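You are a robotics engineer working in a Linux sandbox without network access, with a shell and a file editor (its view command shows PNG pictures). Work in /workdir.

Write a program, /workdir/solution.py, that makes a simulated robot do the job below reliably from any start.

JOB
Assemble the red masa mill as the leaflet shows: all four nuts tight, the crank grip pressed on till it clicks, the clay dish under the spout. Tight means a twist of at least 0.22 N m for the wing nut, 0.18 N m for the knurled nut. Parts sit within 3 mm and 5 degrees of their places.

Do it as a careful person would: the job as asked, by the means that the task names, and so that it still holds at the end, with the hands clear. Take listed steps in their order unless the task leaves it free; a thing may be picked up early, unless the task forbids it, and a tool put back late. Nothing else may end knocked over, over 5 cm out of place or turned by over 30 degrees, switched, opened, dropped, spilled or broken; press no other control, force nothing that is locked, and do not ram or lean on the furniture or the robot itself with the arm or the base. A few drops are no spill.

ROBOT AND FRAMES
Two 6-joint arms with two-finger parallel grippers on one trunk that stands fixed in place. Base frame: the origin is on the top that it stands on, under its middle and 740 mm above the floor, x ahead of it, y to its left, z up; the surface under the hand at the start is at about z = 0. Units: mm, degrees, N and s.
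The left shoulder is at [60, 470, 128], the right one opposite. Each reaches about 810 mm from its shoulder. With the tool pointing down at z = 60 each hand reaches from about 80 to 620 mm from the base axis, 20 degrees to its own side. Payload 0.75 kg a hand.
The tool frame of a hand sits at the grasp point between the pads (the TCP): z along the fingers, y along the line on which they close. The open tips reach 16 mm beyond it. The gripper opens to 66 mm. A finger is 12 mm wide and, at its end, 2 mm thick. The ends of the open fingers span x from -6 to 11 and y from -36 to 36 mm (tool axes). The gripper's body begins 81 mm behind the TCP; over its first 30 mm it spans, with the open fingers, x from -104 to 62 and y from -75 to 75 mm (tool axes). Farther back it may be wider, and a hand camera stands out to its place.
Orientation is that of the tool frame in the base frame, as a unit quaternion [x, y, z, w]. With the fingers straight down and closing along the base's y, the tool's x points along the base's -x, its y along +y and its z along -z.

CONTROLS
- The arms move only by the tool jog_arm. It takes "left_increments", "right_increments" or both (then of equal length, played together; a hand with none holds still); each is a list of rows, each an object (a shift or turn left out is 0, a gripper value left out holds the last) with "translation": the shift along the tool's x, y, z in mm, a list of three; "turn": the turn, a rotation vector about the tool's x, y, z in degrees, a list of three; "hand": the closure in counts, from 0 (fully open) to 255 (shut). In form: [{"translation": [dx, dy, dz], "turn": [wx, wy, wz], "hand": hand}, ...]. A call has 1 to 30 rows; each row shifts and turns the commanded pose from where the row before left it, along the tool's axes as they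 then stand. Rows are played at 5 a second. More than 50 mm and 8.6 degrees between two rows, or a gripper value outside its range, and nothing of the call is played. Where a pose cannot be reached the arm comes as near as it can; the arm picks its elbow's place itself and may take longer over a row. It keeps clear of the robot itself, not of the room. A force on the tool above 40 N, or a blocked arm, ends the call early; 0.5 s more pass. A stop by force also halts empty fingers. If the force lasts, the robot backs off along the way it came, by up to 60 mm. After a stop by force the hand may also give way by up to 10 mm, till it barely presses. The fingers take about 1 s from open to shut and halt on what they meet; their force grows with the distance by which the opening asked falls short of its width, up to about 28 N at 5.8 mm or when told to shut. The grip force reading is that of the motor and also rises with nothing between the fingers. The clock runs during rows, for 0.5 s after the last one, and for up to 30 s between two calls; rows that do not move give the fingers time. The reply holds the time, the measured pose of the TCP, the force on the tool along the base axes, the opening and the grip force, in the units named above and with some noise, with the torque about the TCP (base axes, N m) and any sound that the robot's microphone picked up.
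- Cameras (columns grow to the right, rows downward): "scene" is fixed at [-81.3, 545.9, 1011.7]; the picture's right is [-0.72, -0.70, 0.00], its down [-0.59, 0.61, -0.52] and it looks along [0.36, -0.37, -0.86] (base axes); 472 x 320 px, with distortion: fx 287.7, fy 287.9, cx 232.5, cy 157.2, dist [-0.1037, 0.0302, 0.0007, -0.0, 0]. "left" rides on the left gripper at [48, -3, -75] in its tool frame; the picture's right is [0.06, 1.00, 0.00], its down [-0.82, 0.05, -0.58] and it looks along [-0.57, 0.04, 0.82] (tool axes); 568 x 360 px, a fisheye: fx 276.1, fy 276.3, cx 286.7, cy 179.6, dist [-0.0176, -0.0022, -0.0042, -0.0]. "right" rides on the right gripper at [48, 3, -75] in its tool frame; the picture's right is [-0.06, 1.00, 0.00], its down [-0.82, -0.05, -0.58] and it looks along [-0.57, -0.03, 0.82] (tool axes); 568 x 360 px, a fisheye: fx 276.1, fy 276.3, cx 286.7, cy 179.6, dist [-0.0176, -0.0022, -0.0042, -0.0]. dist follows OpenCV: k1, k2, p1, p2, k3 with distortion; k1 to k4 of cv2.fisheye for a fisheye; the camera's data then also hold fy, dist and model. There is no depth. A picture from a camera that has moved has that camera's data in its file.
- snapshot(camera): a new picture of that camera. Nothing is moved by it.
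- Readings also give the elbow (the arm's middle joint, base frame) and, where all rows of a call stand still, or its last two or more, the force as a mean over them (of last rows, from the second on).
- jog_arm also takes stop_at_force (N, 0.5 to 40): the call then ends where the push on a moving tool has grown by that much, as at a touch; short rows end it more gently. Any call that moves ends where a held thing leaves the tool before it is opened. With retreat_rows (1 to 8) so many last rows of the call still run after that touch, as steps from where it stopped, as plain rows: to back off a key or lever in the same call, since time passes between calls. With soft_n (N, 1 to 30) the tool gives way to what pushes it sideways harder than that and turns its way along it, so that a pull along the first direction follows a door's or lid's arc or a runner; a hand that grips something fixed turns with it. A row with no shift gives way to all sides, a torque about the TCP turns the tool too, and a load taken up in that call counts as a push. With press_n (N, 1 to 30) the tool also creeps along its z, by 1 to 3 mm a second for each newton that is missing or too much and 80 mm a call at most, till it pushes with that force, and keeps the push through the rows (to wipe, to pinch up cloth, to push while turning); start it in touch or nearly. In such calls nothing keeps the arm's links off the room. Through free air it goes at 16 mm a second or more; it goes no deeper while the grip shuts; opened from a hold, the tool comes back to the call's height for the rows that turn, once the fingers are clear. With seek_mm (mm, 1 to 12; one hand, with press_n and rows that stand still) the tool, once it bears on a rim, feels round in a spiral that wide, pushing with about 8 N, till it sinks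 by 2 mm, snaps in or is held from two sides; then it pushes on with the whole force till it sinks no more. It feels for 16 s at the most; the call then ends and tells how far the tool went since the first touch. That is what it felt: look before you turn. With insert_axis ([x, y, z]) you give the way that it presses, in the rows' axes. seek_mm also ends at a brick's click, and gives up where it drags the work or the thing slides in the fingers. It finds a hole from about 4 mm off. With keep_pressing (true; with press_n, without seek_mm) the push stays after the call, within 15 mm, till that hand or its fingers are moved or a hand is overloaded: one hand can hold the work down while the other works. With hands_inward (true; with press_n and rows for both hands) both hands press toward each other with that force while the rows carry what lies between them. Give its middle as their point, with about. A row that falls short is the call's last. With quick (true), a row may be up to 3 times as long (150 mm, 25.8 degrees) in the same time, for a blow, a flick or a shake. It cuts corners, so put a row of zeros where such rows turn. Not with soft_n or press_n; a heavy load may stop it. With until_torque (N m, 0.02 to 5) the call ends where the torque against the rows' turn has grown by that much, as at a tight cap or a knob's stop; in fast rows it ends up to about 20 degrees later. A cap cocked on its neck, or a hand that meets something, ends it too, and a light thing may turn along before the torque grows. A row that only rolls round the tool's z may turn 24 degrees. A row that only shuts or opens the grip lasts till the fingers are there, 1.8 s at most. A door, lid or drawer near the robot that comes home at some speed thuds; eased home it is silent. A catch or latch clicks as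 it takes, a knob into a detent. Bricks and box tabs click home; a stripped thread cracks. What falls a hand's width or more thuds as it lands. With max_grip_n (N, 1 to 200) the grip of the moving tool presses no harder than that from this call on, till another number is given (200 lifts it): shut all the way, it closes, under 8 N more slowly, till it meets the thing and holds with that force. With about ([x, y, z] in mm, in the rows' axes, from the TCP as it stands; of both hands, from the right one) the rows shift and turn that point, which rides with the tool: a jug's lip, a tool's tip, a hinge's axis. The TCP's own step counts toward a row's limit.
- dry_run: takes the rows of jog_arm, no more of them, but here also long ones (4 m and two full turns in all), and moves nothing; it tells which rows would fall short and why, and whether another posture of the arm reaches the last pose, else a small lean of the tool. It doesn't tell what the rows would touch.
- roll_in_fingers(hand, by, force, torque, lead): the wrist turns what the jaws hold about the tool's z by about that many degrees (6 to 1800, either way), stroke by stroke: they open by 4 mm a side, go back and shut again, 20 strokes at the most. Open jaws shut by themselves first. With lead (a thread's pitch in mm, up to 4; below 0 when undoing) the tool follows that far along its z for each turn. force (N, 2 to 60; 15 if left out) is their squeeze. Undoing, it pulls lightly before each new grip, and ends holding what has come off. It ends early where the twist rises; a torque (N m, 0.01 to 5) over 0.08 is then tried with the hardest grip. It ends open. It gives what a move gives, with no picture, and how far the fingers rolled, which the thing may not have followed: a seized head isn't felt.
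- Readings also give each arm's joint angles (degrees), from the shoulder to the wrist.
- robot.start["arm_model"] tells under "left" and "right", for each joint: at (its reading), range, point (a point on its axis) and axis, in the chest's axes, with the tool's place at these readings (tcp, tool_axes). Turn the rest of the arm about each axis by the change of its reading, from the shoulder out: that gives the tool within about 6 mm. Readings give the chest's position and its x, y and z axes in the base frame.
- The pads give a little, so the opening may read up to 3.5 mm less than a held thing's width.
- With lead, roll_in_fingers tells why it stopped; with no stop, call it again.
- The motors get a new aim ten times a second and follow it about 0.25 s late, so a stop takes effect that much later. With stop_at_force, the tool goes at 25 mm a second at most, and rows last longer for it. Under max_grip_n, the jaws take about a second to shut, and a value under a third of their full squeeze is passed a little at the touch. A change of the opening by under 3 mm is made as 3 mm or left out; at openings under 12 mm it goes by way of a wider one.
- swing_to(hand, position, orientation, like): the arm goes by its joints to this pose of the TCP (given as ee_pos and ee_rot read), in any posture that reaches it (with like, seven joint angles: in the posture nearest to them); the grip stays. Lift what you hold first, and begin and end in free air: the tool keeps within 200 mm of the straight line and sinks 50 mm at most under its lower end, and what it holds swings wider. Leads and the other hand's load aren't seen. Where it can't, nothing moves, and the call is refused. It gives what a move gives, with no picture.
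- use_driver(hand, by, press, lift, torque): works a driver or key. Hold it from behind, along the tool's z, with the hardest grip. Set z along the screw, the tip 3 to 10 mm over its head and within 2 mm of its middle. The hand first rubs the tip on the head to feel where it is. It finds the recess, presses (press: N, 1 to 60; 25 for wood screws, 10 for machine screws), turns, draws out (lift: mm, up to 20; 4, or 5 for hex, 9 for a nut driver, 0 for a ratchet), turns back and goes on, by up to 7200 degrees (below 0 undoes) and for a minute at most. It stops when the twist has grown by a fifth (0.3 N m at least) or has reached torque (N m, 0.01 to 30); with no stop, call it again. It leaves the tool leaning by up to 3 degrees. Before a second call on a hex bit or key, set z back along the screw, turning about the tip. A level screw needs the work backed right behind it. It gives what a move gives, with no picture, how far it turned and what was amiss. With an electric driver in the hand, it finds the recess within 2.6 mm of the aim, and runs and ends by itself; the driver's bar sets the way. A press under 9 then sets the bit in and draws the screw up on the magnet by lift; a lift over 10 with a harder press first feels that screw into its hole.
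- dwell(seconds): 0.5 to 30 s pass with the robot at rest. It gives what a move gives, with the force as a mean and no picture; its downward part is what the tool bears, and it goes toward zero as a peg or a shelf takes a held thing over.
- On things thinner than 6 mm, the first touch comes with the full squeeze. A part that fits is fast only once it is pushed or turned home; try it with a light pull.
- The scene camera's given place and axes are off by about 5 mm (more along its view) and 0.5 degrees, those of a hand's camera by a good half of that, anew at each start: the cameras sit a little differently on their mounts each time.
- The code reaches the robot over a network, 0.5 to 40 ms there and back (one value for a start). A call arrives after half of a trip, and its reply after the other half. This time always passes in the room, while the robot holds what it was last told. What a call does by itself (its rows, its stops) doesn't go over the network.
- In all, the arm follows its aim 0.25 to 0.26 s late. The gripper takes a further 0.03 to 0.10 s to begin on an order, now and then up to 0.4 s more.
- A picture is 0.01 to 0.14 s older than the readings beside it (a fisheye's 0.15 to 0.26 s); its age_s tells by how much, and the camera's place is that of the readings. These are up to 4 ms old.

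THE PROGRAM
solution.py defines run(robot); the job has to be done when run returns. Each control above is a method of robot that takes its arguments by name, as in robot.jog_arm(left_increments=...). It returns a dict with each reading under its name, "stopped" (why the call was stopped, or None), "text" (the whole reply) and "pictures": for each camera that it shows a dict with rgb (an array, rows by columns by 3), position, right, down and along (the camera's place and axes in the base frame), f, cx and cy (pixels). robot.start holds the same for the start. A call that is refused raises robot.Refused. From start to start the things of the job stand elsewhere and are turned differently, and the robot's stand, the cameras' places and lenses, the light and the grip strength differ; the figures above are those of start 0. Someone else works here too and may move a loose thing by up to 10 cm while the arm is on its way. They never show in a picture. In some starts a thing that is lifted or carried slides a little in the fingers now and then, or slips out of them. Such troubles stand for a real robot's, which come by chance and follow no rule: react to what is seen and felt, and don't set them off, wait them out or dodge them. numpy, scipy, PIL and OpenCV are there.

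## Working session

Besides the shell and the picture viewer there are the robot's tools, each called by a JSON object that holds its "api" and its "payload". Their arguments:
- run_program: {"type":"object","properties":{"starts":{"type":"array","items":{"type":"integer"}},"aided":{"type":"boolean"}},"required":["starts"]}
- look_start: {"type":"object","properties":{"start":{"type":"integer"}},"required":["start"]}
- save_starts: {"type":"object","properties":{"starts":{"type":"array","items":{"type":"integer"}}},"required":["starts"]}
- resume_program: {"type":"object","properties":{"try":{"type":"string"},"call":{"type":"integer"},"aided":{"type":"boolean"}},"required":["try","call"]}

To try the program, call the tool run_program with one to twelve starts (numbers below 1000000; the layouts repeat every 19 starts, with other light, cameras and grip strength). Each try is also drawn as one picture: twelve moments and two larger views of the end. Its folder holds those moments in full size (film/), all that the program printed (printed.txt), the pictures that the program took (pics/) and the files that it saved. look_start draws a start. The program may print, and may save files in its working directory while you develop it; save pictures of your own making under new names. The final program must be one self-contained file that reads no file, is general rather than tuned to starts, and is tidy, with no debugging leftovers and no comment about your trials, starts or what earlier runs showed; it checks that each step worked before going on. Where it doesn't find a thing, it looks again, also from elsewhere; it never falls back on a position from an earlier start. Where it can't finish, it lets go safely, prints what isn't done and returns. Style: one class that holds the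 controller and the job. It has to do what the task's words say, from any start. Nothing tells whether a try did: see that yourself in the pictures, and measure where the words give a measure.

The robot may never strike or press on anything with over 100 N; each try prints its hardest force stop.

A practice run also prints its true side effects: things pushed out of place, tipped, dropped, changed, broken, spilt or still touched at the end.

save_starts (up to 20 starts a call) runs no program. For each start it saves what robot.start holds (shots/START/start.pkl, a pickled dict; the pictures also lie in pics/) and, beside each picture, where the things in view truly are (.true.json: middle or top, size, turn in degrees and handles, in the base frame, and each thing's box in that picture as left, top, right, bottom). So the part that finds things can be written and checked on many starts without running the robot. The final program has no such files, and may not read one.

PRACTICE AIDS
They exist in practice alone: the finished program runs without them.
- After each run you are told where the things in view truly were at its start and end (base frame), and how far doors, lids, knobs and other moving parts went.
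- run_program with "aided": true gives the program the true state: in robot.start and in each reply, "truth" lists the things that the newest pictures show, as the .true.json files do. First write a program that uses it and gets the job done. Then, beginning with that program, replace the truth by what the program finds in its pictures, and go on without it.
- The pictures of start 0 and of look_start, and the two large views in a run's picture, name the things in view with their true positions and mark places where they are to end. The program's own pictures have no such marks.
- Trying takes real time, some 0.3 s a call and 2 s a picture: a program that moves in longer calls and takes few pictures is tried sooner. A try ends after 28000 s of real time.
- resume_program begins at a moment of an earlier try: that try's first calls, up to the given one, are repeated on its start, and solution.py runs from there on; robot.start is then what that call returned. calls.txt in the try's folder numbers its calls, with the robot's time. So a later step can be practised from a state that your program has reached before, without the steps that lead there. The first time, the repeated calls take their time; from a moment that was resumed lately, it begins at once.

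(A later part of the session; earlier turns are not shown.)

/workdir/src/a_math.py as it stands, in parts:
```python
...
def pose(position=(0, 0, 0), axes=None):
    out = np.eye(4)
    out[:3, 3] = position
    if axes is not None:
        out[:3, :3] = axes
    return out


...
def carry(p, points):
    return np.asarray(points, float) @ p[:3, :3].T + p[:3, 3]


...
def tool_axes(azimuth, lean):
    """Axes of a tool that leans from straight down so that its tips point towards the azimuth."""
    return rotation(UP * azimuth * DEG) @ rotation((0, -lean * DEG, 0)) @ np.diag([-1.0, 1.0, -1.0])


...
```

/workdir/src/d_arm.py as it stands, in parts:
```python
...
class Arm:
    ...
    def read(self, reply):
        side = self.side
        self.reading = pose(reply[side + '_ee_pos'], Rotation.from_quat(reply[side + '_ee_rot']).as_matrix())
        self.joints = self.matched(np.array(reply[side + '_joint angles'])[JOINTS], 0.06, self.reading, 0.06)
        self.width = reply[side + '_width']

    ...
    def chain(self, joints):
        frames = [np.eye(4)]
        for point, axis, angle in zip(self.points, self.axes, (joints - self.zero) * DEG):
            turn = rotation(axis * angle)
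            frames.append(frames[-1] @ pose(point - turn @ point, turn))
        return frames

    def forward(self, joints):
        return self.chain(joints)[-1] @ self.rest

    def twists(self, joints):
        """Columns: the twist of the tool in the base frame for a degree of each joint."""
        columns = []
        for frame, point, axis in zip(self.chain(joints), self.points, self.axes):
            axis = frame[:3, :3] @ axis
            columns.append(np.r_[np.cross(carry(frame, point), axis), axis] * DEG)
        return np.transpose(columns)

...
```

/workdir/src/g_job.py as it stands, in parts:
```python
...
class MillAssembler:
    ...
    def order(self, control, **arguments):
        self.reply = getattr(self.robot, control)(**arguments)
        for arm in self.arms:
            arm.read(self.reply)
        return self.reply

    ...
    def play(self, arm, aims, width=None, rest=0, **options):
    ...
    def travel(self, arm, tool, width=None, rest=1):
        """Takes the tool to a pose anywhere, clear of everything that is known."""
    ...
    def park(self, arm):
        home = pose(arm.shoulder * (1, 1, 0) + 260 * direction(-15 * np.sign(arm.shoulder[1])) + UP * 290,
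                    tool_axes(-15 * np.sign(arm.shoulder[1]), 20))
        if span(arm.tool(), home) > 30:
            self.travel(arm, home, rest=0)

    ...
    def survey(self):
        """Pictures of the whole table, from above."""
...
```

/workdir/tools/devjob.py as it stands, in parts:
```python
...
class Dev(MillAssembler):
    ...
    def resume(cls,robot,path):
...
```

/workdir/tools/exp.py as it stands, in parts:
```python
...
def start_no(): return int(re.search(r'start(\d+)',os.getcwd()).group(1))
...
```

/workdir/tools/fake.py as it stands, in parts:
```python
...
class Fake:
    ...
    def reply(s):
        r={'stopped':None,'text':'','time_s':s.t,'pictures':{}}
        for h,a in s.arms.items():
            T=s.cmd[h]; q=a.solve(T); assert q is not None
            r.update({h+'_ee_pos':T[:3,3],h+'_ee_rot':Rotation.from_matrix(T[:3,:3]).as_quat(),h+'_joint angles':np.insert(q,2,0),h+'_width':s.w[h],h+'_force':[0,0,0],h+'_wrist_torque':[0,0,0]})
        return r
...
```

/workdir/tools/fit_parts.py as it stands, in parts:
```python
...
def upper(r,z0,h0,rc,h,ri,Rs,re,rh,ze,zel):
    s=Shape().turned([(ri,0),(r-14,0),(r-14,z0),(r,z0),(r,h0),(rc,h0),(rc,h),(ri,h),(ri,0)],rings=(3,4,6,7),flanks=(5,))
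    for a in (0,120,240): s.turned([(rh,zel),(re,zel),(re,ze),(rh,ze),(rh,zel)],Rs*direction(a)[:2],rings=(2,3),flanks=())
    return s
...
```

```bash
cd /workdir && cat > tools/mv.py <<'E'
import pickle,sys,numpy as np
np.set_printoptions(precision=2,suppress=True,linewidth=220,floatmode='fixed',sign=' ')
M=pickle.load(open(f'/workdir/runs/{sys.argv[1]}/moves.pkl','rb'))
for n,side,q0,aim0,sag0,tgt,prev,aim,q,free,load,F,T in M:
    if len(sys.argv)>2 and not int(sys.argv[2])<=n<=int(sys.argv[3]): continue
    print('%3d %s'%(n,side[0]),'want',np.clip(tgt-q0,-9,9),'daim',np.clip(aim-aim0,-9,9),'lag',aim-q,'err',q-tgt)
E
python tools/mv.py 012_start4; cat runs/012_start4/log.txt
```

```text
  1 r want [-9.00 -9.00 -9.00  9.00  9.00 -9.00] daim [-9.00 -9.00 -9.00  9.00  9.00 -9.00] lag [-0.07  0.18 -0.84  0.03  0.26  0.18] err [-0.16 -0.26  0.06  0.23  0.08 -0.18]
  2 l want [ 9.00  9.00 -9.00 -9.00  7.39 -9.00] daim [ 9.00  9.00 -9.00 -9.00  7.69 -9.00] lag [-0.23  0.41 -2.53  0.17  1.19 -0.60] err [ 0.10 -0.23  1.73  0.16 -0.77  0.54]
  4 l want [-0.98  0.07  3.73 -0.25 -4.67  0.45] daim [-0.87  0.54  4.55 -1.00 -4.99  1.21] lag [-0.17 -0.37 -0.06 -0.15  0.03 -0.12] err [-0.03  0.72 -0.64 -0.33  0.17  0.37]
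  5 l want [ 0.03 -0.72  0.64  0.33 -0.17 -0.37] daim [ 0.09 -2.10  0.45  0.93 -0.12 -0.96] lag [-0.06 -2.49 -0.54  0.01  0.15 -0.29] err [-0.05  0.73  0.29  0.44 -0.07 -0.42]
  6 l want [-0.59  0.19  0.29 -0.49 -1.56  0.33] daim [-0.72  1.94  0.38 -1.06 -1.58  0.91] lag [-0.18 -0.56 -0.78 -0.15 -0.10 -0.00] err [-0.01 -0.18  0.33 -0.41  0.23  0.29]
  7 l want [ 0.01  0.18 -0.33  0.41 -0.23 -0.29] daim [ 0.02  0.07 -1.03  0.99 -0.16 -0.90] lag [-0.14 -0.81 -0.11  0.02 -0.08 -0.00] err [-0.02  0.14 -1.38  0.41  0.05 -0.61]
  8 l want [ 0.02 -0.14  1.38 -0.41 -0.05  0.61] daim [ 0.08 -1.28  1.50 -0.99 -0.03  1.13] lag [-0.02 -2.32 -0.30 -0.48  0.08  0.28] err [-0.06  0.37  0.32 -0.08 -0.15  0.23]
 10 l want [ 0.01 -0.80 -3.04  0.14  3.61 -1.33] daim [ 0.04 -0.90 -3.68  0.61  4.31 -1.67] lag [ 0.05 -2.87 -1.39 -0.08  0.58 -0.22] err [-0.05  0.50  0.38  0.28  0.21 -0.13]
 13 l want [-9.00 -9.00  9.00  9.00  9.00  9.00] daim [-9.00 -9.00  9.00  9.00  9.00  9.00] lag [-0.18 -2.42 -0.95  0.29  0.52  0.32] err [ 0.01 -0.30  0.48 -0.28 -0.63  0.12]
 14 r want [ 9.00  9.00 -9.00 -8.67 -9.00  9.00] daim [ 9.00  9.00 -9.00 -9.00 -9.00  9.00] lag [ 0.33 -0.25 -0.48 -0.19 -0.94  0.14] err [ 0.06  0.36 -0.34 -0.42  0.46  0.69]
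 17 l want [ 1.12  2.20  4.40 -2.48 -5.01 -1.99] daim [ 1.52  3.53  4.61 -3.13 -5.26 -2.52] lag [ 0.12 -0.38 -0.23 -0.23  0.03 -0.19] err [ 0.20 -0.53 -0.58 -0.27  0.30 -0.16]
 18 l want [-0.20  0.53  0.58  0.27 -0.30  0.16] daim [-0.64  0.37  0.40  0.89 -0.21  0.71] lag [-0.15 -0.52 -0.09  0.16  0.06  0.34] err [-0.16 -0.02 -0.32  0.23  0.05  0.03]
 19 l want [ 0.16  0.02  0.32 -0.23 -0.05 -0.03] daim [ 0.57  0.01  0.22 -0.86 -0.04 -0.13] lag [ 0.28 -0.51 -0.37 -0.45  0.20  0.20] err [-0.03 -0.02  0.18 -0.02 -0.12  0.04]
 20 l want [ 0.03  0.02 -0.18  0.02  0.12 -0.04] daim [ 0.04  0.01 -0.92  0.11  0.56 -0.17] lag [ 0.01 -0.49 -0.94  0.18  0.45 -0.01] err [ 0.28 -0.03 -0.17 -0.54  0.19  0.07]
 23 l want [-0.24  0.14 -0.03  0.38  0.01 -0.06] daim [-0.64  0.11 -0.15  0.45  0.06 -0.24] lag [-0.13 -0.45 -0.73 -0.00  0.36 -0.21] err [-0.27 -0.05 -0.37  0.25  0.20 -0.03]
 24 l want [ 0.27  0.05  0.37 -0.25 -0.20  0.03] daim [ 0.69  0.04  0.79 -0.87 -0.40  0.13] lag [ 0.14 -0.52 -0.45 -0.06  0.29 -0.05] err [ 0.15  0.06  0.13 -0.57 -0.13 -0.05]
 25 l want [-0.15 -0.06 -0.13  0.57  0.13  0.05] daim [-0.54 -0.50 -0.67  1.10  0.63  0.25] lag [-0.25 -1.00 -0.74  0.23  0.39 -0.13] err [-0.00  0.04 -0.25  0.24  0.41  0.27]
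 26 l want [ 0.00 -0.04  0.25 -0.24 -0.41 -0.27] daim [ 0.01 -0.35  0.58 -0.87 -0.54 -0.35] lag [-0.18 -1.34 -0.12 -0.10 -0.17 -0.41] err [-0.06  0.03 -0.29 -0.30  0.42  0.20]
 29 l want [ 0.03  0.05  0.17  0.30 -0.37 -0.21] daim [ 0.10  0.46  0.24  0.88 -0.31 -0.14] lag [-0.08 -0.94 -0.01  0.48 -0.09 -0.55] err [-0.06  0.09 -0.20  0.03  0.05  0.20]
 30 l want [ 0.06 -0.09  0.20 -0.03 -0.05 -0.20] daim [ 0.21 -0.80  0.14 -0.16 -0.04 -0.14] lag [-0.08 -1.72  0.02  0.13 -0.12 -0.45] err [ 0.15  0.07 -0.09  0.23  0.04 -0.04]
 31 l want [-0.15 -0.07  0.09 -0.23 -0.04  0.04] daim [-0.39 -0.45  0.06 -0.57 -0.03  0.18] lag [-0.29 -2.16 -0.21  0.12  0.12 -0.11] err [-0.03  0.06  0.20 -0.33 -0.23 -0.21]
 32 l want [ 0.03 -0.06 -0.20  0.33  0.23  0.21] daim [ 0.10 -0.04 -0.94  0.93  0.92  0.55] lag [-0.12 -2.15 -0.69  0.08  0.36 -0.05] err [-0.09  0.01 -0.25  0.64  0.46  0.29]
 35 l want [ 0.06  0.66  2.14 -0.69 -2.87 -0.93] daim [ 0.23  2.20  2.94 -1.19 -3.57 -1.57] lag [ 0.07 -0.12  0.16 -0.62 -0.67 -0.01] err [-0.05 -0.42 -0.12  0.19  0.40 -0.65]
 36 l want [ 0.05  0.42  0.12 -0.19 -0.40  0.65] daim [ 0.19 -0.00  0.00 -0.00 -0.00  0.70] lag [ 0.23 -0.06  0.07 -0.58 -0.59  0.59] err [-0.03 -0.48 -0.04  0.15  0.32 -0.55]
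 37 l want [ 0.03  0.48  0.04 -0.15 -0.32  0.55] daim [ 0.00 -0.00  0.00 -0.00 -0.00  0.00] lag [ 0.22 -0.05  0.05 -0.58 -0.54  0.59] err [-0.02 -0.50 -0.02  0.15  0.28 -0.55]
[3 100s] fit 3 l bronze bush OK sup 0.71 n 102 sur 0.3 d [ 0.3  0.5  1.1  0.  -0.   0. ] dist 148
[11 108s] fit 11 l bronze bush OK sup 0.79 n 105 sur 0.7 d [ 0.6  0.1  0.1 -1.2  0.1 -0. ] dist 112
[16 121s] fit 15 l mill OK sup 0.61 n 668 sur 1.7 d [-1.1 -0.   0.6  0.   0.1 -0.1] dist 219
[16 121s] fit 16 r mill OK sup 0.58 n 554 sur 1.1 d [-0.3  0.3 -0.4  0.1  0.   0.1] dist 382
[16 121s] fit 15 l bronze bush OK sup 0.72 n 135 sur 1.1 d [ 0.8  0.4  0.7  1.8 -1.7  1.2] dist 111
[16 121s] fit 16 r bronze bush OK sup 0.61 n 62 sur 0.5 d [-0.1  0.2  0.3  0.6  0.4 -0.2] dist 311
[22 127s] fit 21 l mill OK sup 0.63 n 475 sur 0.7 d [-0.1  0.   0.2  0.1 -0.  -0. ] dist 174
[22 127s] fit 22 r mill OK sup 0.56 n 478 sur 0.9 d [-0.1  0.3 -0.1  0.1 -0.   0.1] dist 381
[22 127s] fit 21 l bronze bush OK sup 0.73 n 136 sur 0.4 d [ 0.1  0.2  0.4  0.2 -0.   0.1] dist 111
[22 127s] fit 22 r bronze bush OK sup 0.45 n 56 sur 0.3 d [-0.  -0.1  0.1 -0.  -0.   0. ] dist 336
[28 131s] fit 27 l mill OK sup 0.61 n 461 sur 1.3 d [ 0.   0.5  0.1  0.  -0.  -0. ] dist 174
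[28 131s] fit 28 r mill OK sup 0.58 n 480 sur 0.7 d [-0.1  0.2 -0.1  0.1 -0.   0. ] dist 381
[28 131s] fit 27 l bronze bush OK sup 0.73 n 136 sur 0.2 d [ 0.1  0.1  0.1  0.  -0.  -0. ] dist 111
[28 131s] fit 28 r bronze bush OK sup 0.45 n 56 sur 0.2 d [-0.  -0.   0.1  0.1  0.  -0. ] dist 337
[34 135s] fit 33 l mill OK sup 0.61 n 475 sur 1.8 d [ 0.1 -0.   1.1  0.1  0.  -0. ] dist 175
[34 135s] fit 34 r mill OK sup 0.58 n 478 sur 0.4 d [ 0.   0.   0.   0.  -0.   0.1] dist 381
[34 135s] fit 33 l bronze bush OK sup 0.75 n 136 sur 0.1 d [ 0.  0. -0. -0. -0. -0.] dist 110
[34 135s] fit 34 r bronze bush OK sup 0.44 n 58 sur 0.1 d [-0.   0.  -0.1 -0.   0.   0. ] dist 334
[39 140s] fit 38 l mill OK sup 0.66 n 394 sur 1.2 d [-0.3 -0.1 -0.5  0.  -0.  -0. ] dist 162
[39 140s] fit 39 r mill OK sup 0.58 n 455 sur 0.5 d [ 0.   0.  -0.1  0.1  0.   0.1] dist 381
[39 140s] fit 38 l bronze bush OK sup 0.65 n 136 sur 0.3 d [-0.1  0.1  0.2  0.2  0.1  0. ] dist 110
[39 140s] fit 39 r bronze bush OK sup 0.51 n 45 sur 0.2 d [-0.  -0.   0.   0.1  0.  -0. ] dist 343
```

```bash
cd /workdir && cat > tools/j1.py <<'E'
exec(open('/workdir/tools/devjob.py').read())
import glob
rows=[]
for f in sorted(glob.glob('/workdir/runs/01[01]_start*/survey.pkl')):
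    s,_,_=load(f); n=int(f.split('start')[1].split('/')[0])
    for m in s.moves: rows.append((n,s.left if m[1]=='left' else s.right,m))
s4=[r[1] for r in rows if r[0]==4]
for m in pickle.load(open('/workdir/runs/012_start4/moves.pkl','rb'))[:-3]: rows.append((104,next(a for a in s4 if a.side==m[1]),m))
def levers(arm,q):
    fr=arm.chain(q); tw=arm.twists(q)/DEG; T=arm.forward(q)
    e,w=carry(fr[2],arm.points[2]),carry(fr[4],arm.points[4])
    def lift(p,upto): return np.array([(tw[:3,j]+np.cross(tw[3:,j],p))[2]*(j<upto) for j in range(6)])/1000
    return np.array([lift(e,2),lift(w,3),lift(carry(T,(0,0,-100)),6),lift(carry(T,(100,0,-100)),6)]).T
D=[]
for n,arm,(k,side,q0,aim0,sag0,tgt,prev,aim,q,free,ld,F,T) in rows:
    p=arm.forward(q)[:3,3]; tau=-(arm.twists(q)/DEG).T@np.r_[F,np.cross(p,F)+1000*np.array(T)]/1000
    D.append((n,side=='left',aim-q,tau,levers(arm,q),np.sign(tgt-prev),abs(tgt-q0)))
pickle.dump(D,open('/workdir/v/j1.pkl','wb'))
lag=np.array([d[2] for d in D]); tau=np.array([d[3] for d in D]); Lv=np.array([d[4] for d in D]); sg=np.array([d[5] for d in D]); N=np.array([d[0] for d in D])
for j in range(6):
    A=np.c_[tau[:,j],Lv[:,j],np.ones(len(D))]; c=np.linalg.lstsq(A,lag[:,j],rcond=None)[0]; r=lag[:,j]-A@c
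    print(j,c.round(3),'kp',1/c[0]/DEG,'rms',r.std().round(3),'lagstd',lag[:,j].std().round(2))
    print('   per start slope',np.array([np.linalg.lstsq(A[N==n],lag[N==n,j],rcond=None)[0][0] for n in range(0,19,2)]))
E
python tools/j1.py
```

```text
0 [ 0.16  0.    0.    0.    0.   -0.03] kp 350.1428777420742 rms 0.226 lagstd 0.23
   per start slope [0.39 0.25 0.02 0.04 0.33 0.15 0.28 0.   0.22 0.16]
1 [ -0.42 -73.5   73.22  -5.12   3.37  19.68] kp -137.79569519394994 rms 0.628 lagstd 0.76
   per start slope [-0.47 -0.78 -0.11 -1.45 -0.57 -0.01 -0.37 -0.66 -1.41 -1.13]
2 [ 0.37  0.    9.16 -2.64  1.59  1.93] kp 155.22132101358326 rms 0.306 lagstd 0.52
   per start slope [0.42 0.38 0.35 0.39 0.43 0.26 0.41 0.35 0.35 0.24]
3 [-0.03  0.    0.   10.18 -1.58 -0.01] kp -1669.980842188305 rms 0.165 lagstd 0.22
   per start slope [-0.1  -0.22  0.03 -0.24 -0.08  0.1  -0.43  0.47 -0.07  0.82]
4 [-0.16 -0.   -0.    9.93 -2.77  0.23] kp -362.29543283913654 rms 0.247 lagstd 0.34
   per start slope [-0.2  -0.17 -0.14 -0.12 -0.22 -0.16 -0.2  -0.14 -0.15 -0.06]
5 [    1.36     0.      -0.   -1488.21     2.05    -0.09] kp 42.15343004410624 rms 0.242 lagstd 0.26
   per start slope [ 0.51  0.01  1.79 -2.34  1.55  0.35  6.03 -1.01  3.65 -7.37]
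```

```bash
cd /workdir && cat > solution.py <<'E'
exec(open('/workdir/tools/exp.py').read(),globals())
@guard
def run(robot,box):
    s=box['s']=Dev.resume(robot,f'/workdir/v/found{start_no()}.pkl'); s.floor=0; s.keep=False
    L,R=s.arms; s.park(R)
    s.travel(L,pose((300,130,200),tool_axes(-50,15)))
    rng=np.random.default_rng(1); out=[]
    def go(tag,aims,rest=0):
        a0=L.aim; s.play(L,aims,rest=rest); out.append((tag,a0,np.array(aims),L.joints,s.robot.t,s.reply['left_force']))
    def wait(tag):
        s.order('dwell',seconds=0.5); out.append((tag,L.aim,np.zeros((0,6)),L.joints,s.robot.t,s.reply['left_force']))
    B=np.array([0.3,1.0,0.5,0.45,0.42,0.45]); c=L.aim.copy()
    for k in range(12):
        go('A',[c+(-1)**k*B*rng.uniform(1.1,2.5)]); wait('a'); wait('a')
    for sign in (1,-1):
        for k in range(22): go('B',[L.aim+sign*B/5],rest=1)
    for name,n,hold in (('C1',8,1),('C2',6,2),('C3',14,1)):
        for k in range(10):
            cc=c+B*rng.uniform(-1,1,6)
            go(name,[cc+B*(-1)**i*((3.2 if hold==1 else 2.2)*(1-i/n)+0.6) for i in range(n) for _ in range(hold)]+[cc],rest=1)
    for amp in (1.5,2,2.5,3):
        for sign in (1,-1):
            for k in range(3):
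                mid=L.joints+(out[-1][2][-1]-out[-1][3] if k==0 and amp==1.5 and sign==1 else 0)*0+sag if 'sag' in dir() else None
                if mid is None:
                    sag=np.mean([o[2][-1]-o[3] for o in out if o[0][0]=='C'],0); mid=L.joints+sag
                go('D%.1f'%(amp*sign),[mid+sign*amp*B,mid],rest=1)
    pickle.dump(out,open('ident.pkl','wb'))
E
```

```text
(no output)
```

{"api": "resume_program", "payload": {"try": "010_start4", "call": 45}}

```text
start 4: the program ran to its end; ended at 342 s after 136 calls; force stops 0; side effects: none; picture: runs/013_start4/film.png
truly, at the start (base frame, mm): bronze bush middle [342.0, -54.0, 11.0], turned -79.0 degrees; mill spindle middle [166.0, -300.0, 98.0], turned -64.0 degrees; masa wiper middle [247.0, 170.0, 9.0], turned -13.0 degrees; grinding plate middle [284.0, 328.0, 12.0], turned -93.0 degrees; corn hopper middle [456.0, 579.0, 35.0], turned -81.0 degrees; feed worm middle [304.0, -121.0, 17.0], turned -96.0 degrees; ring gasket middle [243.0, 505.0, 16.0], turned -89.0 degrees; upper plate middle [452.0, 352.0, 15.0], turned -90.0 degrees; bearing bridge middle [616.0, -201.0, 7.0], turned -98.0 degrees; nylon bush middle [363.0, -104.0, 12.0], turned -92.0 degrees; mill crank middle [490.0, -90.0, 15.0], turned -96.0 degrees; crank washer middle [144.0, -256.0, 39.0], turned -64.0 degrees; clay dish middle [340.0, -288.0, 19.0], turned -94.0 degrees; wing nut middle [187.0, -24.0, 10.0], turned -51.0 degrees; wing nut middle [130.0, -29.0, 10.0], turned -34.0 degrees; wing nut middle [226.0, -111.0, 10.0], turned -18.0 degrees
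truly, at the end (base frame, mm): bronze bush middle [342.0, -54.0, 11.0], turned -79.0 degrees; mill spindle middle [166.0, -300.0, 98.0], turned -64.0 degrees; masa wiper middle [247.0, 170.0, 9.0], turned -13.0 degrees; grinding plate middle [284.0, 328.0, 12.0], turned -93.0 degrees; corn hopper middle [456.0, 579.0, 35.0], turned -81.0 degrees; feed worm middle [304.0, -121.0, 17.0], turned -96.0 degrees; ring gasket middle [243.0, 505.0, 16.0], turned -89.0 degrees; upper plate middle [452.0, 352.0, 15.0], turned -90.0 degrees; bearing bridge middle [616.0, -201.0, 7.0], turned -98.0 degrees; nylon bush middle [363.0, -104.0, 12.0], turned -92.0 degrees; mill crank middle [490.0, -90.0, 15.0], turned -96.0 degrees; crank washer middle [144.0, -256.0, 39.0], turned -64.0 degrees; clay dish middle [340.0, -288.0, 19.0], turned -94.0 degrees; wing nut middle [187.0, -24.0, 10.0], turned -51.0 degrees; wing nut middle [130.0, -29.0, 10.0], turned -34.0 degrees; wing nut middle [226.0, -111.0, 10.0], turned -18.0 degrees
```

```bash
cd /workdir && cat > tools/j2.py <<'E'
import pickle,sys,numpy as np,cv2
np.set_printoptions(precision=2,suppress=True,linewidth=220,floatmode='fixed',sign=' ')
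O=pickle.load(open(f'/workdir/runs/{sys.argv[1]}/ident.pkl','rb'))
aims=np.array([o[2][-1] if len(o[2]) else o[1] for o in O]); q=np.array([o[3] for o in O]); tags=[o[0] for o in O]
lag=aims-q; mid=lag.mean(0); W=1500; H=170; im=np.full((6*H,W,3),255,np.uint8); dx=W/len(O)
for j in range(6):
    c=q[:,j].mean(); k=H/2.1/max(abs(aims[:,j]-mid[j]-c).max(),0.1)
    for v,col in ((aims[:,j]-mid[j]-c,(255,120,0)),(q[:,j]-c,(0,0,255))):
        P=np.c_[np.arange(len(O))*dx+5,H*(j+.5)-v*k].astype(np.int32); cv2.polylines(im,[P],False,col,1)
        for p in P: cv2.circle(im,tuple(int(x) for x in p),2,col,-1)
    cv2.putText(im,'j%d 1deg=%dpx'%(j,k),(600,H*j+14),0,0.5,(0,0,0))
for i,t in enumerate(tags):
    if i==0 or tags[i-1].upper()!=t.upper(): cv2.putText(im,t,(int(i*dx),12+14*(i%2)),0,0.4,(0,100,0))
cv2.imwrite('/workdir/v/a.png',im)
A=[i for i,t in enumerate(tags) if t=='A']
for s in (0,1):
    print('A end',lag[A[s::2]].mean(0),lag[A[s::2]].std(0)); print('  +1s',lag[np.array(A[s::2])+2].mean(0),lag[np.array(A[s::2])+2].std(0))
for c in sorted(set(t for t in tags if t[0]=='C')):
    I=[i for i,t in enumerate(tags) if t==c]; print(c,lag[I].mean(0),lag[I].std(0),'t',O[I[1]][4]-O[I[0]][4])
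for i,t in enumerate(tags):
    if t[0]=='D': print(t,q[i]-q[i-1])
E
python tools/j2.py 013_start4
```

```text
A end [ 0.18  0.06 -0.20  0.11  0.39  0.26] [ 0.16  0.13  0.19  0.10  0.12  0.26]
  +1s [ 0.14 -0.05 -0.33  0.07  0.27  0.22] [ 0.15  0.21  0.27  0.09  0.19  0.24]
A end [-0.11 -2.03 -1.01 -0.27 -0.24 -0.13] [ 0.20  0.18  0.28  0.18  0.10  0.22]
  +1s [-0.08 -1.95 -0.84 -0.20 -0.18 -0.12] [ 0.18  0.17  0.23  0.19  0.08  0.22]
C1 [ 0.04 -0.89 -0.58  0.06  0.04  0.06] [ 0.10  0.13  0.15  0.09  0.12  0.08] t 3.9000000000000057
C2 [ 0.11 -0.98 -0.56  0.14 -0.01  0.06] [ 0.11  0.13  0.21  0.10  0.21  0.21] t 4.099999999999994
C3 [ 0.03 -0.98 -0.48  0.03 -0.15  0.09] [ 0.09  0.13  0.18  0.12  0.16  0.15] t 6.099999999999966
D1.5 [-0.02 -0.02  0.28  0.33  0.14 -0.02]
D1.5 [ 0.03  0.03  0.09  0.27  0.40  0.03]
D1.5 [ 0.11 -0.01  0.18  0.21  0.27  0.10]
D-1.5 [-0.13 -0.27  0.02  0.01 -0.10 -0.24]
D-1.5 [-0.21 -0.14 -0.01 -0.05  0.03 -0.20]
D-1.5 [ 0.06 -0.09  0.01 -0.11 -0.13 -0.02]
D2.0 [ 0.30  0.19  0.38  0.19  0.21  0.47]
D2.0 [ 0.09  0.16  0.25  0.27  0.49 -0.04]
D2.0 [ 0.05  0.17  0.28  0.27  0.21 -0.09]
D-2.0 [-0.13 -0.46 -0.26  0.01 -0.09 -0.08]
D-2.0 [-0.12 -0.40 -0.08 -0.07 -0.12 -0.17]
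D-2.0 [-0.03 -0.37 -0.14 -0.13  0.00  0.11]
D2.5 [ 0.24  0.52  0.48  0.30  0.49  0.22]
D2.5 [ 0.25  0.30  0.09  0.16  0.50  0.11]
D2.5 [ 0.15  0.66  0.05  0.31  0.66  0.16]
D-2.5 [ 0.11 -0.88 -0.25 -0.09 -0.01  0.29]
D-2.5 [-0.08 -0.68 -0.13 -0.05 -0.20  0.13]
D-2.5 [-0.16 -0.49 -0.39  0.07 -0.02 -0.10]
D3.0 [ 0.19  0.77  0.64  0.37  0.30  0.11]
D3.0 [ 0.40  0.95  0.25  0.05  0.55  0.43]
D3.0 [ 0.09  0.71  0.58  0.17  0.34  0.03]
D-3.0 [ 0.07 -1.27  0.05 -0.27 -0.09  0.16]
D-3.0 [ 0.15 -0.89 -0.70 -0.12  0.34  0.20]
D-3.0 [ 0.00 -1.15  0.07 -0.03 -0.45  0.09]
```

View /workdir/v/a.png

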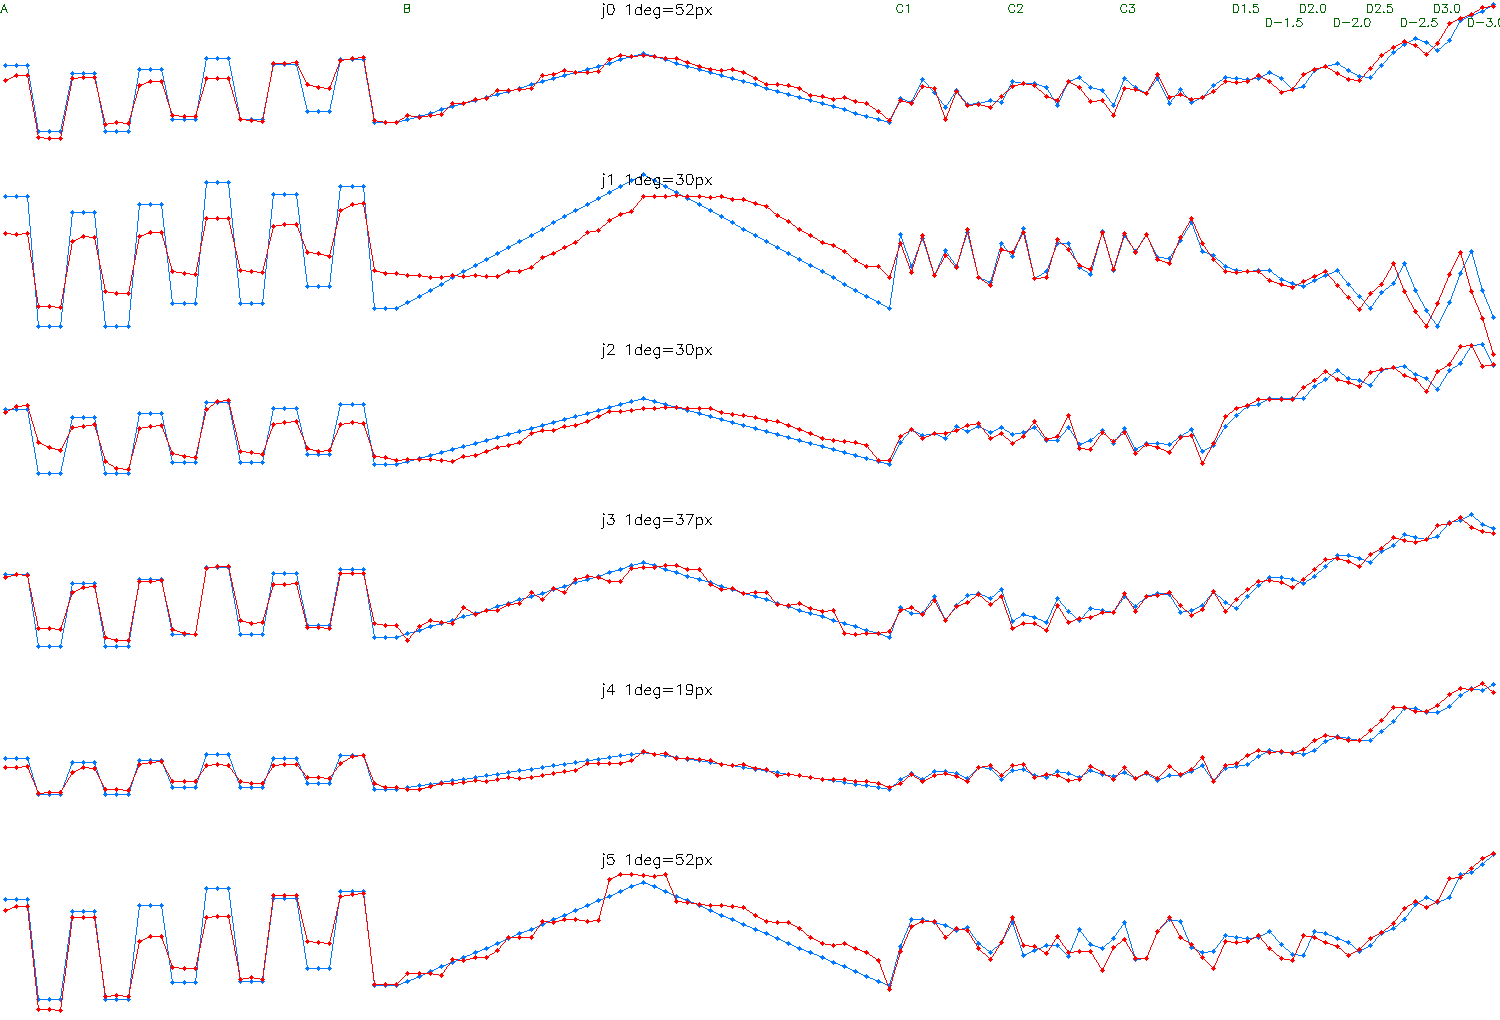

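```bash
cd /workdir && cat > solution.py <<'E'
exec(open('/workdir/tools/exp.py').read(),globals())
@guard
def run(robot,box):
    s=box['s']=Dev.resume(robot,f'/workdir/v/found{start_no()}.pkl'); s.floor=0; s.keep=False
    L,R=s.arms; s.park(R)
    s.travel(L,pose((300,130,200),tool_axes(-50,15)))
    rng=np.random.default_rng(1); out=[]
    def go(tag,aims,rest=0,**k):
        a0=L.aim; s.play(L,aims,rest=rest,**k); out.append((tag,a0,np.array(aims),L.joints,s.robot.t,s.reply['left_force']))
    B=np.array([0.3,1.0,0.5,0.45,0.42,0.45]); c=L.aim.copy()
    for k in range(16): go('A',[c+(-1)**k*B*2],rest=2)
    for k in range(10): go('Z',[],rest=2)
    for k in range(14): go('T',[L.aim+1e-3*(-1)**k],rest=1)
    for k in range(12): go('S',list(np.linspace(L.aim,c+(-1)**k*B*2,11)[1:]),rest=2)
    for k in range(12): go('J0',[L.aim+(-1)**k*B*3*np.eye(6)[0]],rest=2)
    for k in range(12): go('J4',[L.aim+(-1)**k*B*3*np.eye(6)[4]],rest=2)
    for k in range(12): go('F',[c+(-1)**k*B*2],rest=2,stop_at_force=40)
    pickle.dump(out,open('ident.pkl','wb'))
E
```

```text
(no output)
```

{"api": "resume_program", "payload": {"try": "010_start4", "call": 45}}

```text
start 4: the program ran to its end; ended at 236 s after 90 calls; force stops 0; side effects: none; picture: runs/014_start4/film.png
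truly, at the start (base frame, mm): bronze bush middle [342.0, -54.0, 11.0], turned -79.0 degrees; mill spindle middle [166.0, -300.0, 98.0], turned -64.0 degrees; masa wiper middle [247.0, 170.0, 9.0], turned -13.0 degrees; grinding plate middle [284.0, 328.0, 12.0], turned -93.0 degrees; corn hopper middle [456.0, 579.0, 35.0], turned -81.0 degrees; feed worm middle [304.0, -121.0, 17.0], turned -96.0 degrees; ring gasket middle [243.0, 505.0, 16.0], turned -89.0 degrees; upper plate middle [452.0, 352.0, 15.0], turned -90.0 degrees; bearing bridge middle [616.0, -201.0, 7.0], turned -98.0 degrees; nylon bush middle [363.0, -104.0, 12.0], turned -92.0 degrees; mill crank middle [490.0, -90.0, 15.0], turned -96.0 degrees; crank washer middle [144.0, -256.0, 39.0], turned -64.0 degrees; clay dish middle [340.0, -288.0, 19.0], turned -94.0 degrees; wing nut middle [187.0, -24.0, 10.0], turned -51.0 degrees; wing nut middle [130.0, -29.0, 10.0], turned -34.0 degrees; wing nut middle [226.0, -111.0, 10.0], turned -18.0 degrees
truly, at the end (base frame, mm): bronze bush middle [342.0, -54.0, 11.0], turned -79.0 degrees; mill spindle middle [166.0, -300.0, 98.0], turned -64.0 degrees; masa wiper middle [247.0, 170.0, 9.0], turned -13.0 degrees; grinding plate middle [284.0, 328.0, 12.0], turned -93.0 degrees; corn hopper middle [456.0, 579.0, 35.0], turned -81.0 degrees; feed worm middle [304.0, -121.0, 17.0], turned -96.0 degrees; ring gasket middle [243.0, 505.0, 16.0], turned -89.0 degrees; upper plate middle [452.0, 352.0, 15.0], turned -90.0 degrees; bearing bridge middle [616.0, -201.0, 7.0], turned -98.0 degrees; nylon bush middle [363.0, -104.0, 12.0], turned -92.0 degrees; mill crank middle [490.0, -90.0, 15.0], turned -96.0 degrees; crank washer middle [144.0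, -256.0, 39.0], turned -64.0 degrees; clay dish middle [340.0, -288.0, 19.0], turned -94.0 degrees; wing nut middle [187.0, -24.0, 10.0], turned -51.0 degrees; wing nut middle [130.0, -29.0, 10.0], turned -34.0 degrees; wing nut middle [226.0, -111.0, 10.0], turned -18.0 degrees
```

```bash
cd /workdir && sed -i '/^A=\[/,$d' tools/j2.py && python tools/j2.py 014_start4
```

```text
(no output)
```

View /workdir/v/a.png

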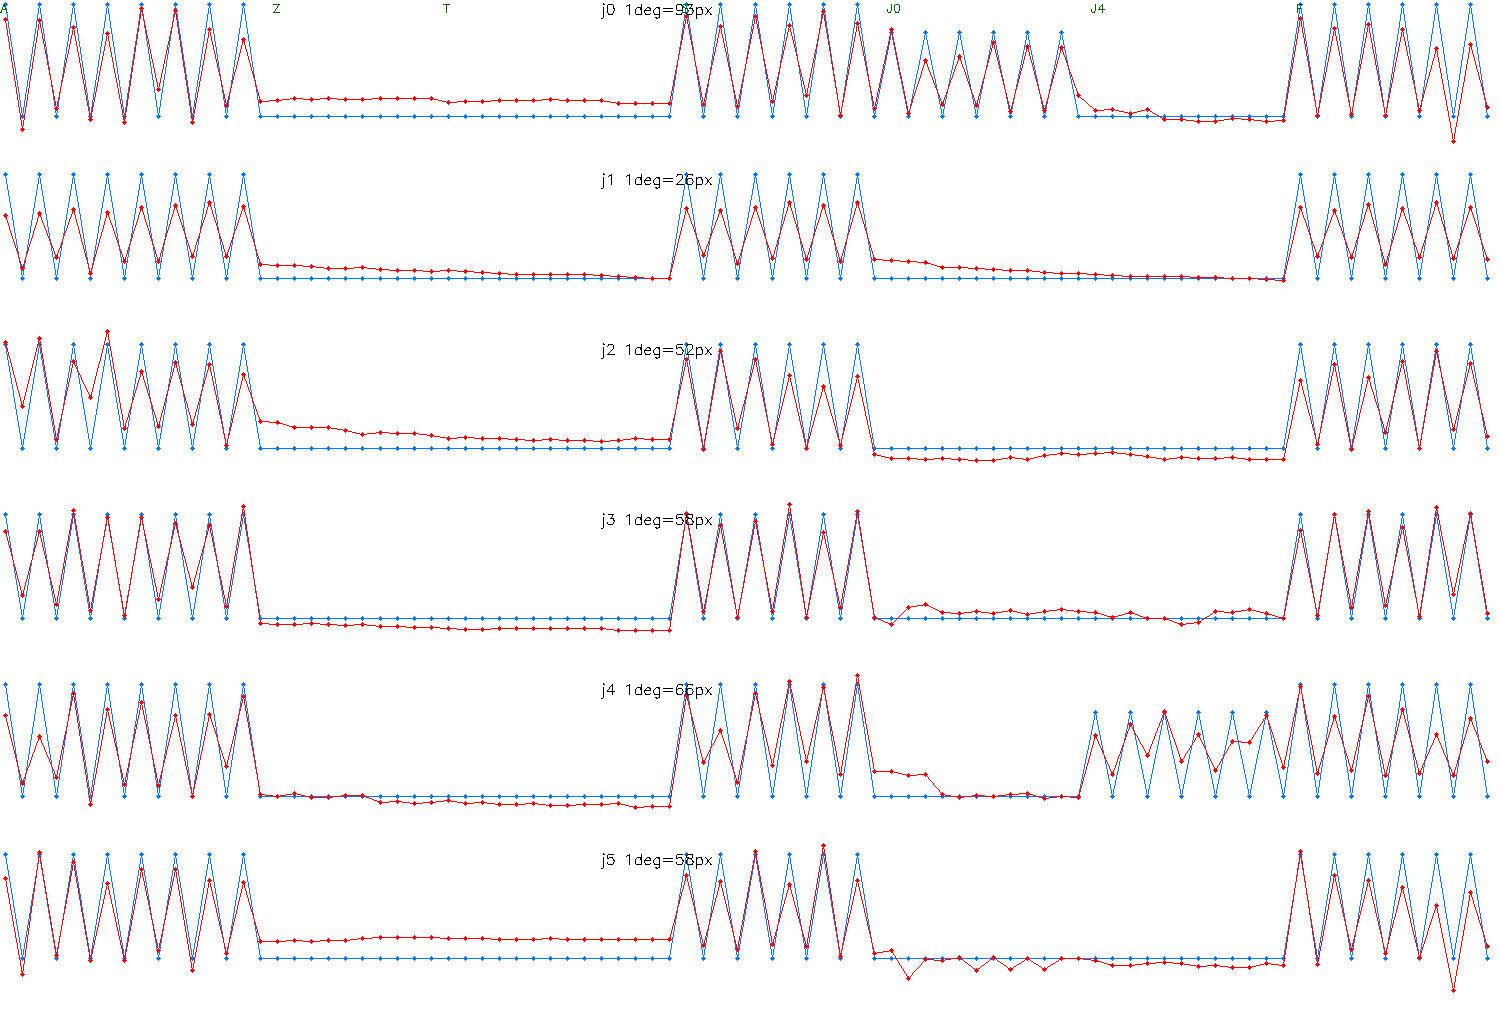

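```bash
cd /workdir; ls; wc -l src/*.py tools/*.py
```

```text
old
pics
runs
shots
solution.py
src
start0
tools
v
   114 src/a_math.py
   111 src/b_shape.py
   216 src/c_view.py
   163 src/d_arm.py
   187 src/e_parts.py
    84 src/f_plan.py
   584 src/g_job.py
    39 tools/an6.py
    61 tools/an6b.py
     5 tools/an6c.py
    13 tools/an6d.py
    14 tools/an6e.py
    10 tools/an7.py
    75 tools/base.py
    19 tools/cal6.py
    60 tools/cal6b.py
    13 tools/crop.py
    29 tools/dev.py
    72 tools/devjob.py
    83 tools/eng.py
    25 tools/exp.py
     8 tools/f1.py
    41 tools/f2.py
    30 tools/f3.py
    22 tools/f4.py
    26 tools/f5.py
    10 tools/f5sum.py
    12 tools/f6.py
    28 tools/fake.py
     6 tools/fit2.py
    49 tools/fit_finger.py
    31 tools/fit_mill.py
   102 tools/fit_parts.py
    36 tools/geo.py
    28 tools/init_mill.py
    23 tools/j1.py
    14 tools/j2.py
    13 tools/mont.py
     6 tools/mv.py
    30 tools/p1.py
    12 tools/p1sum.py
     6 tools/up.py
  2510 total
```

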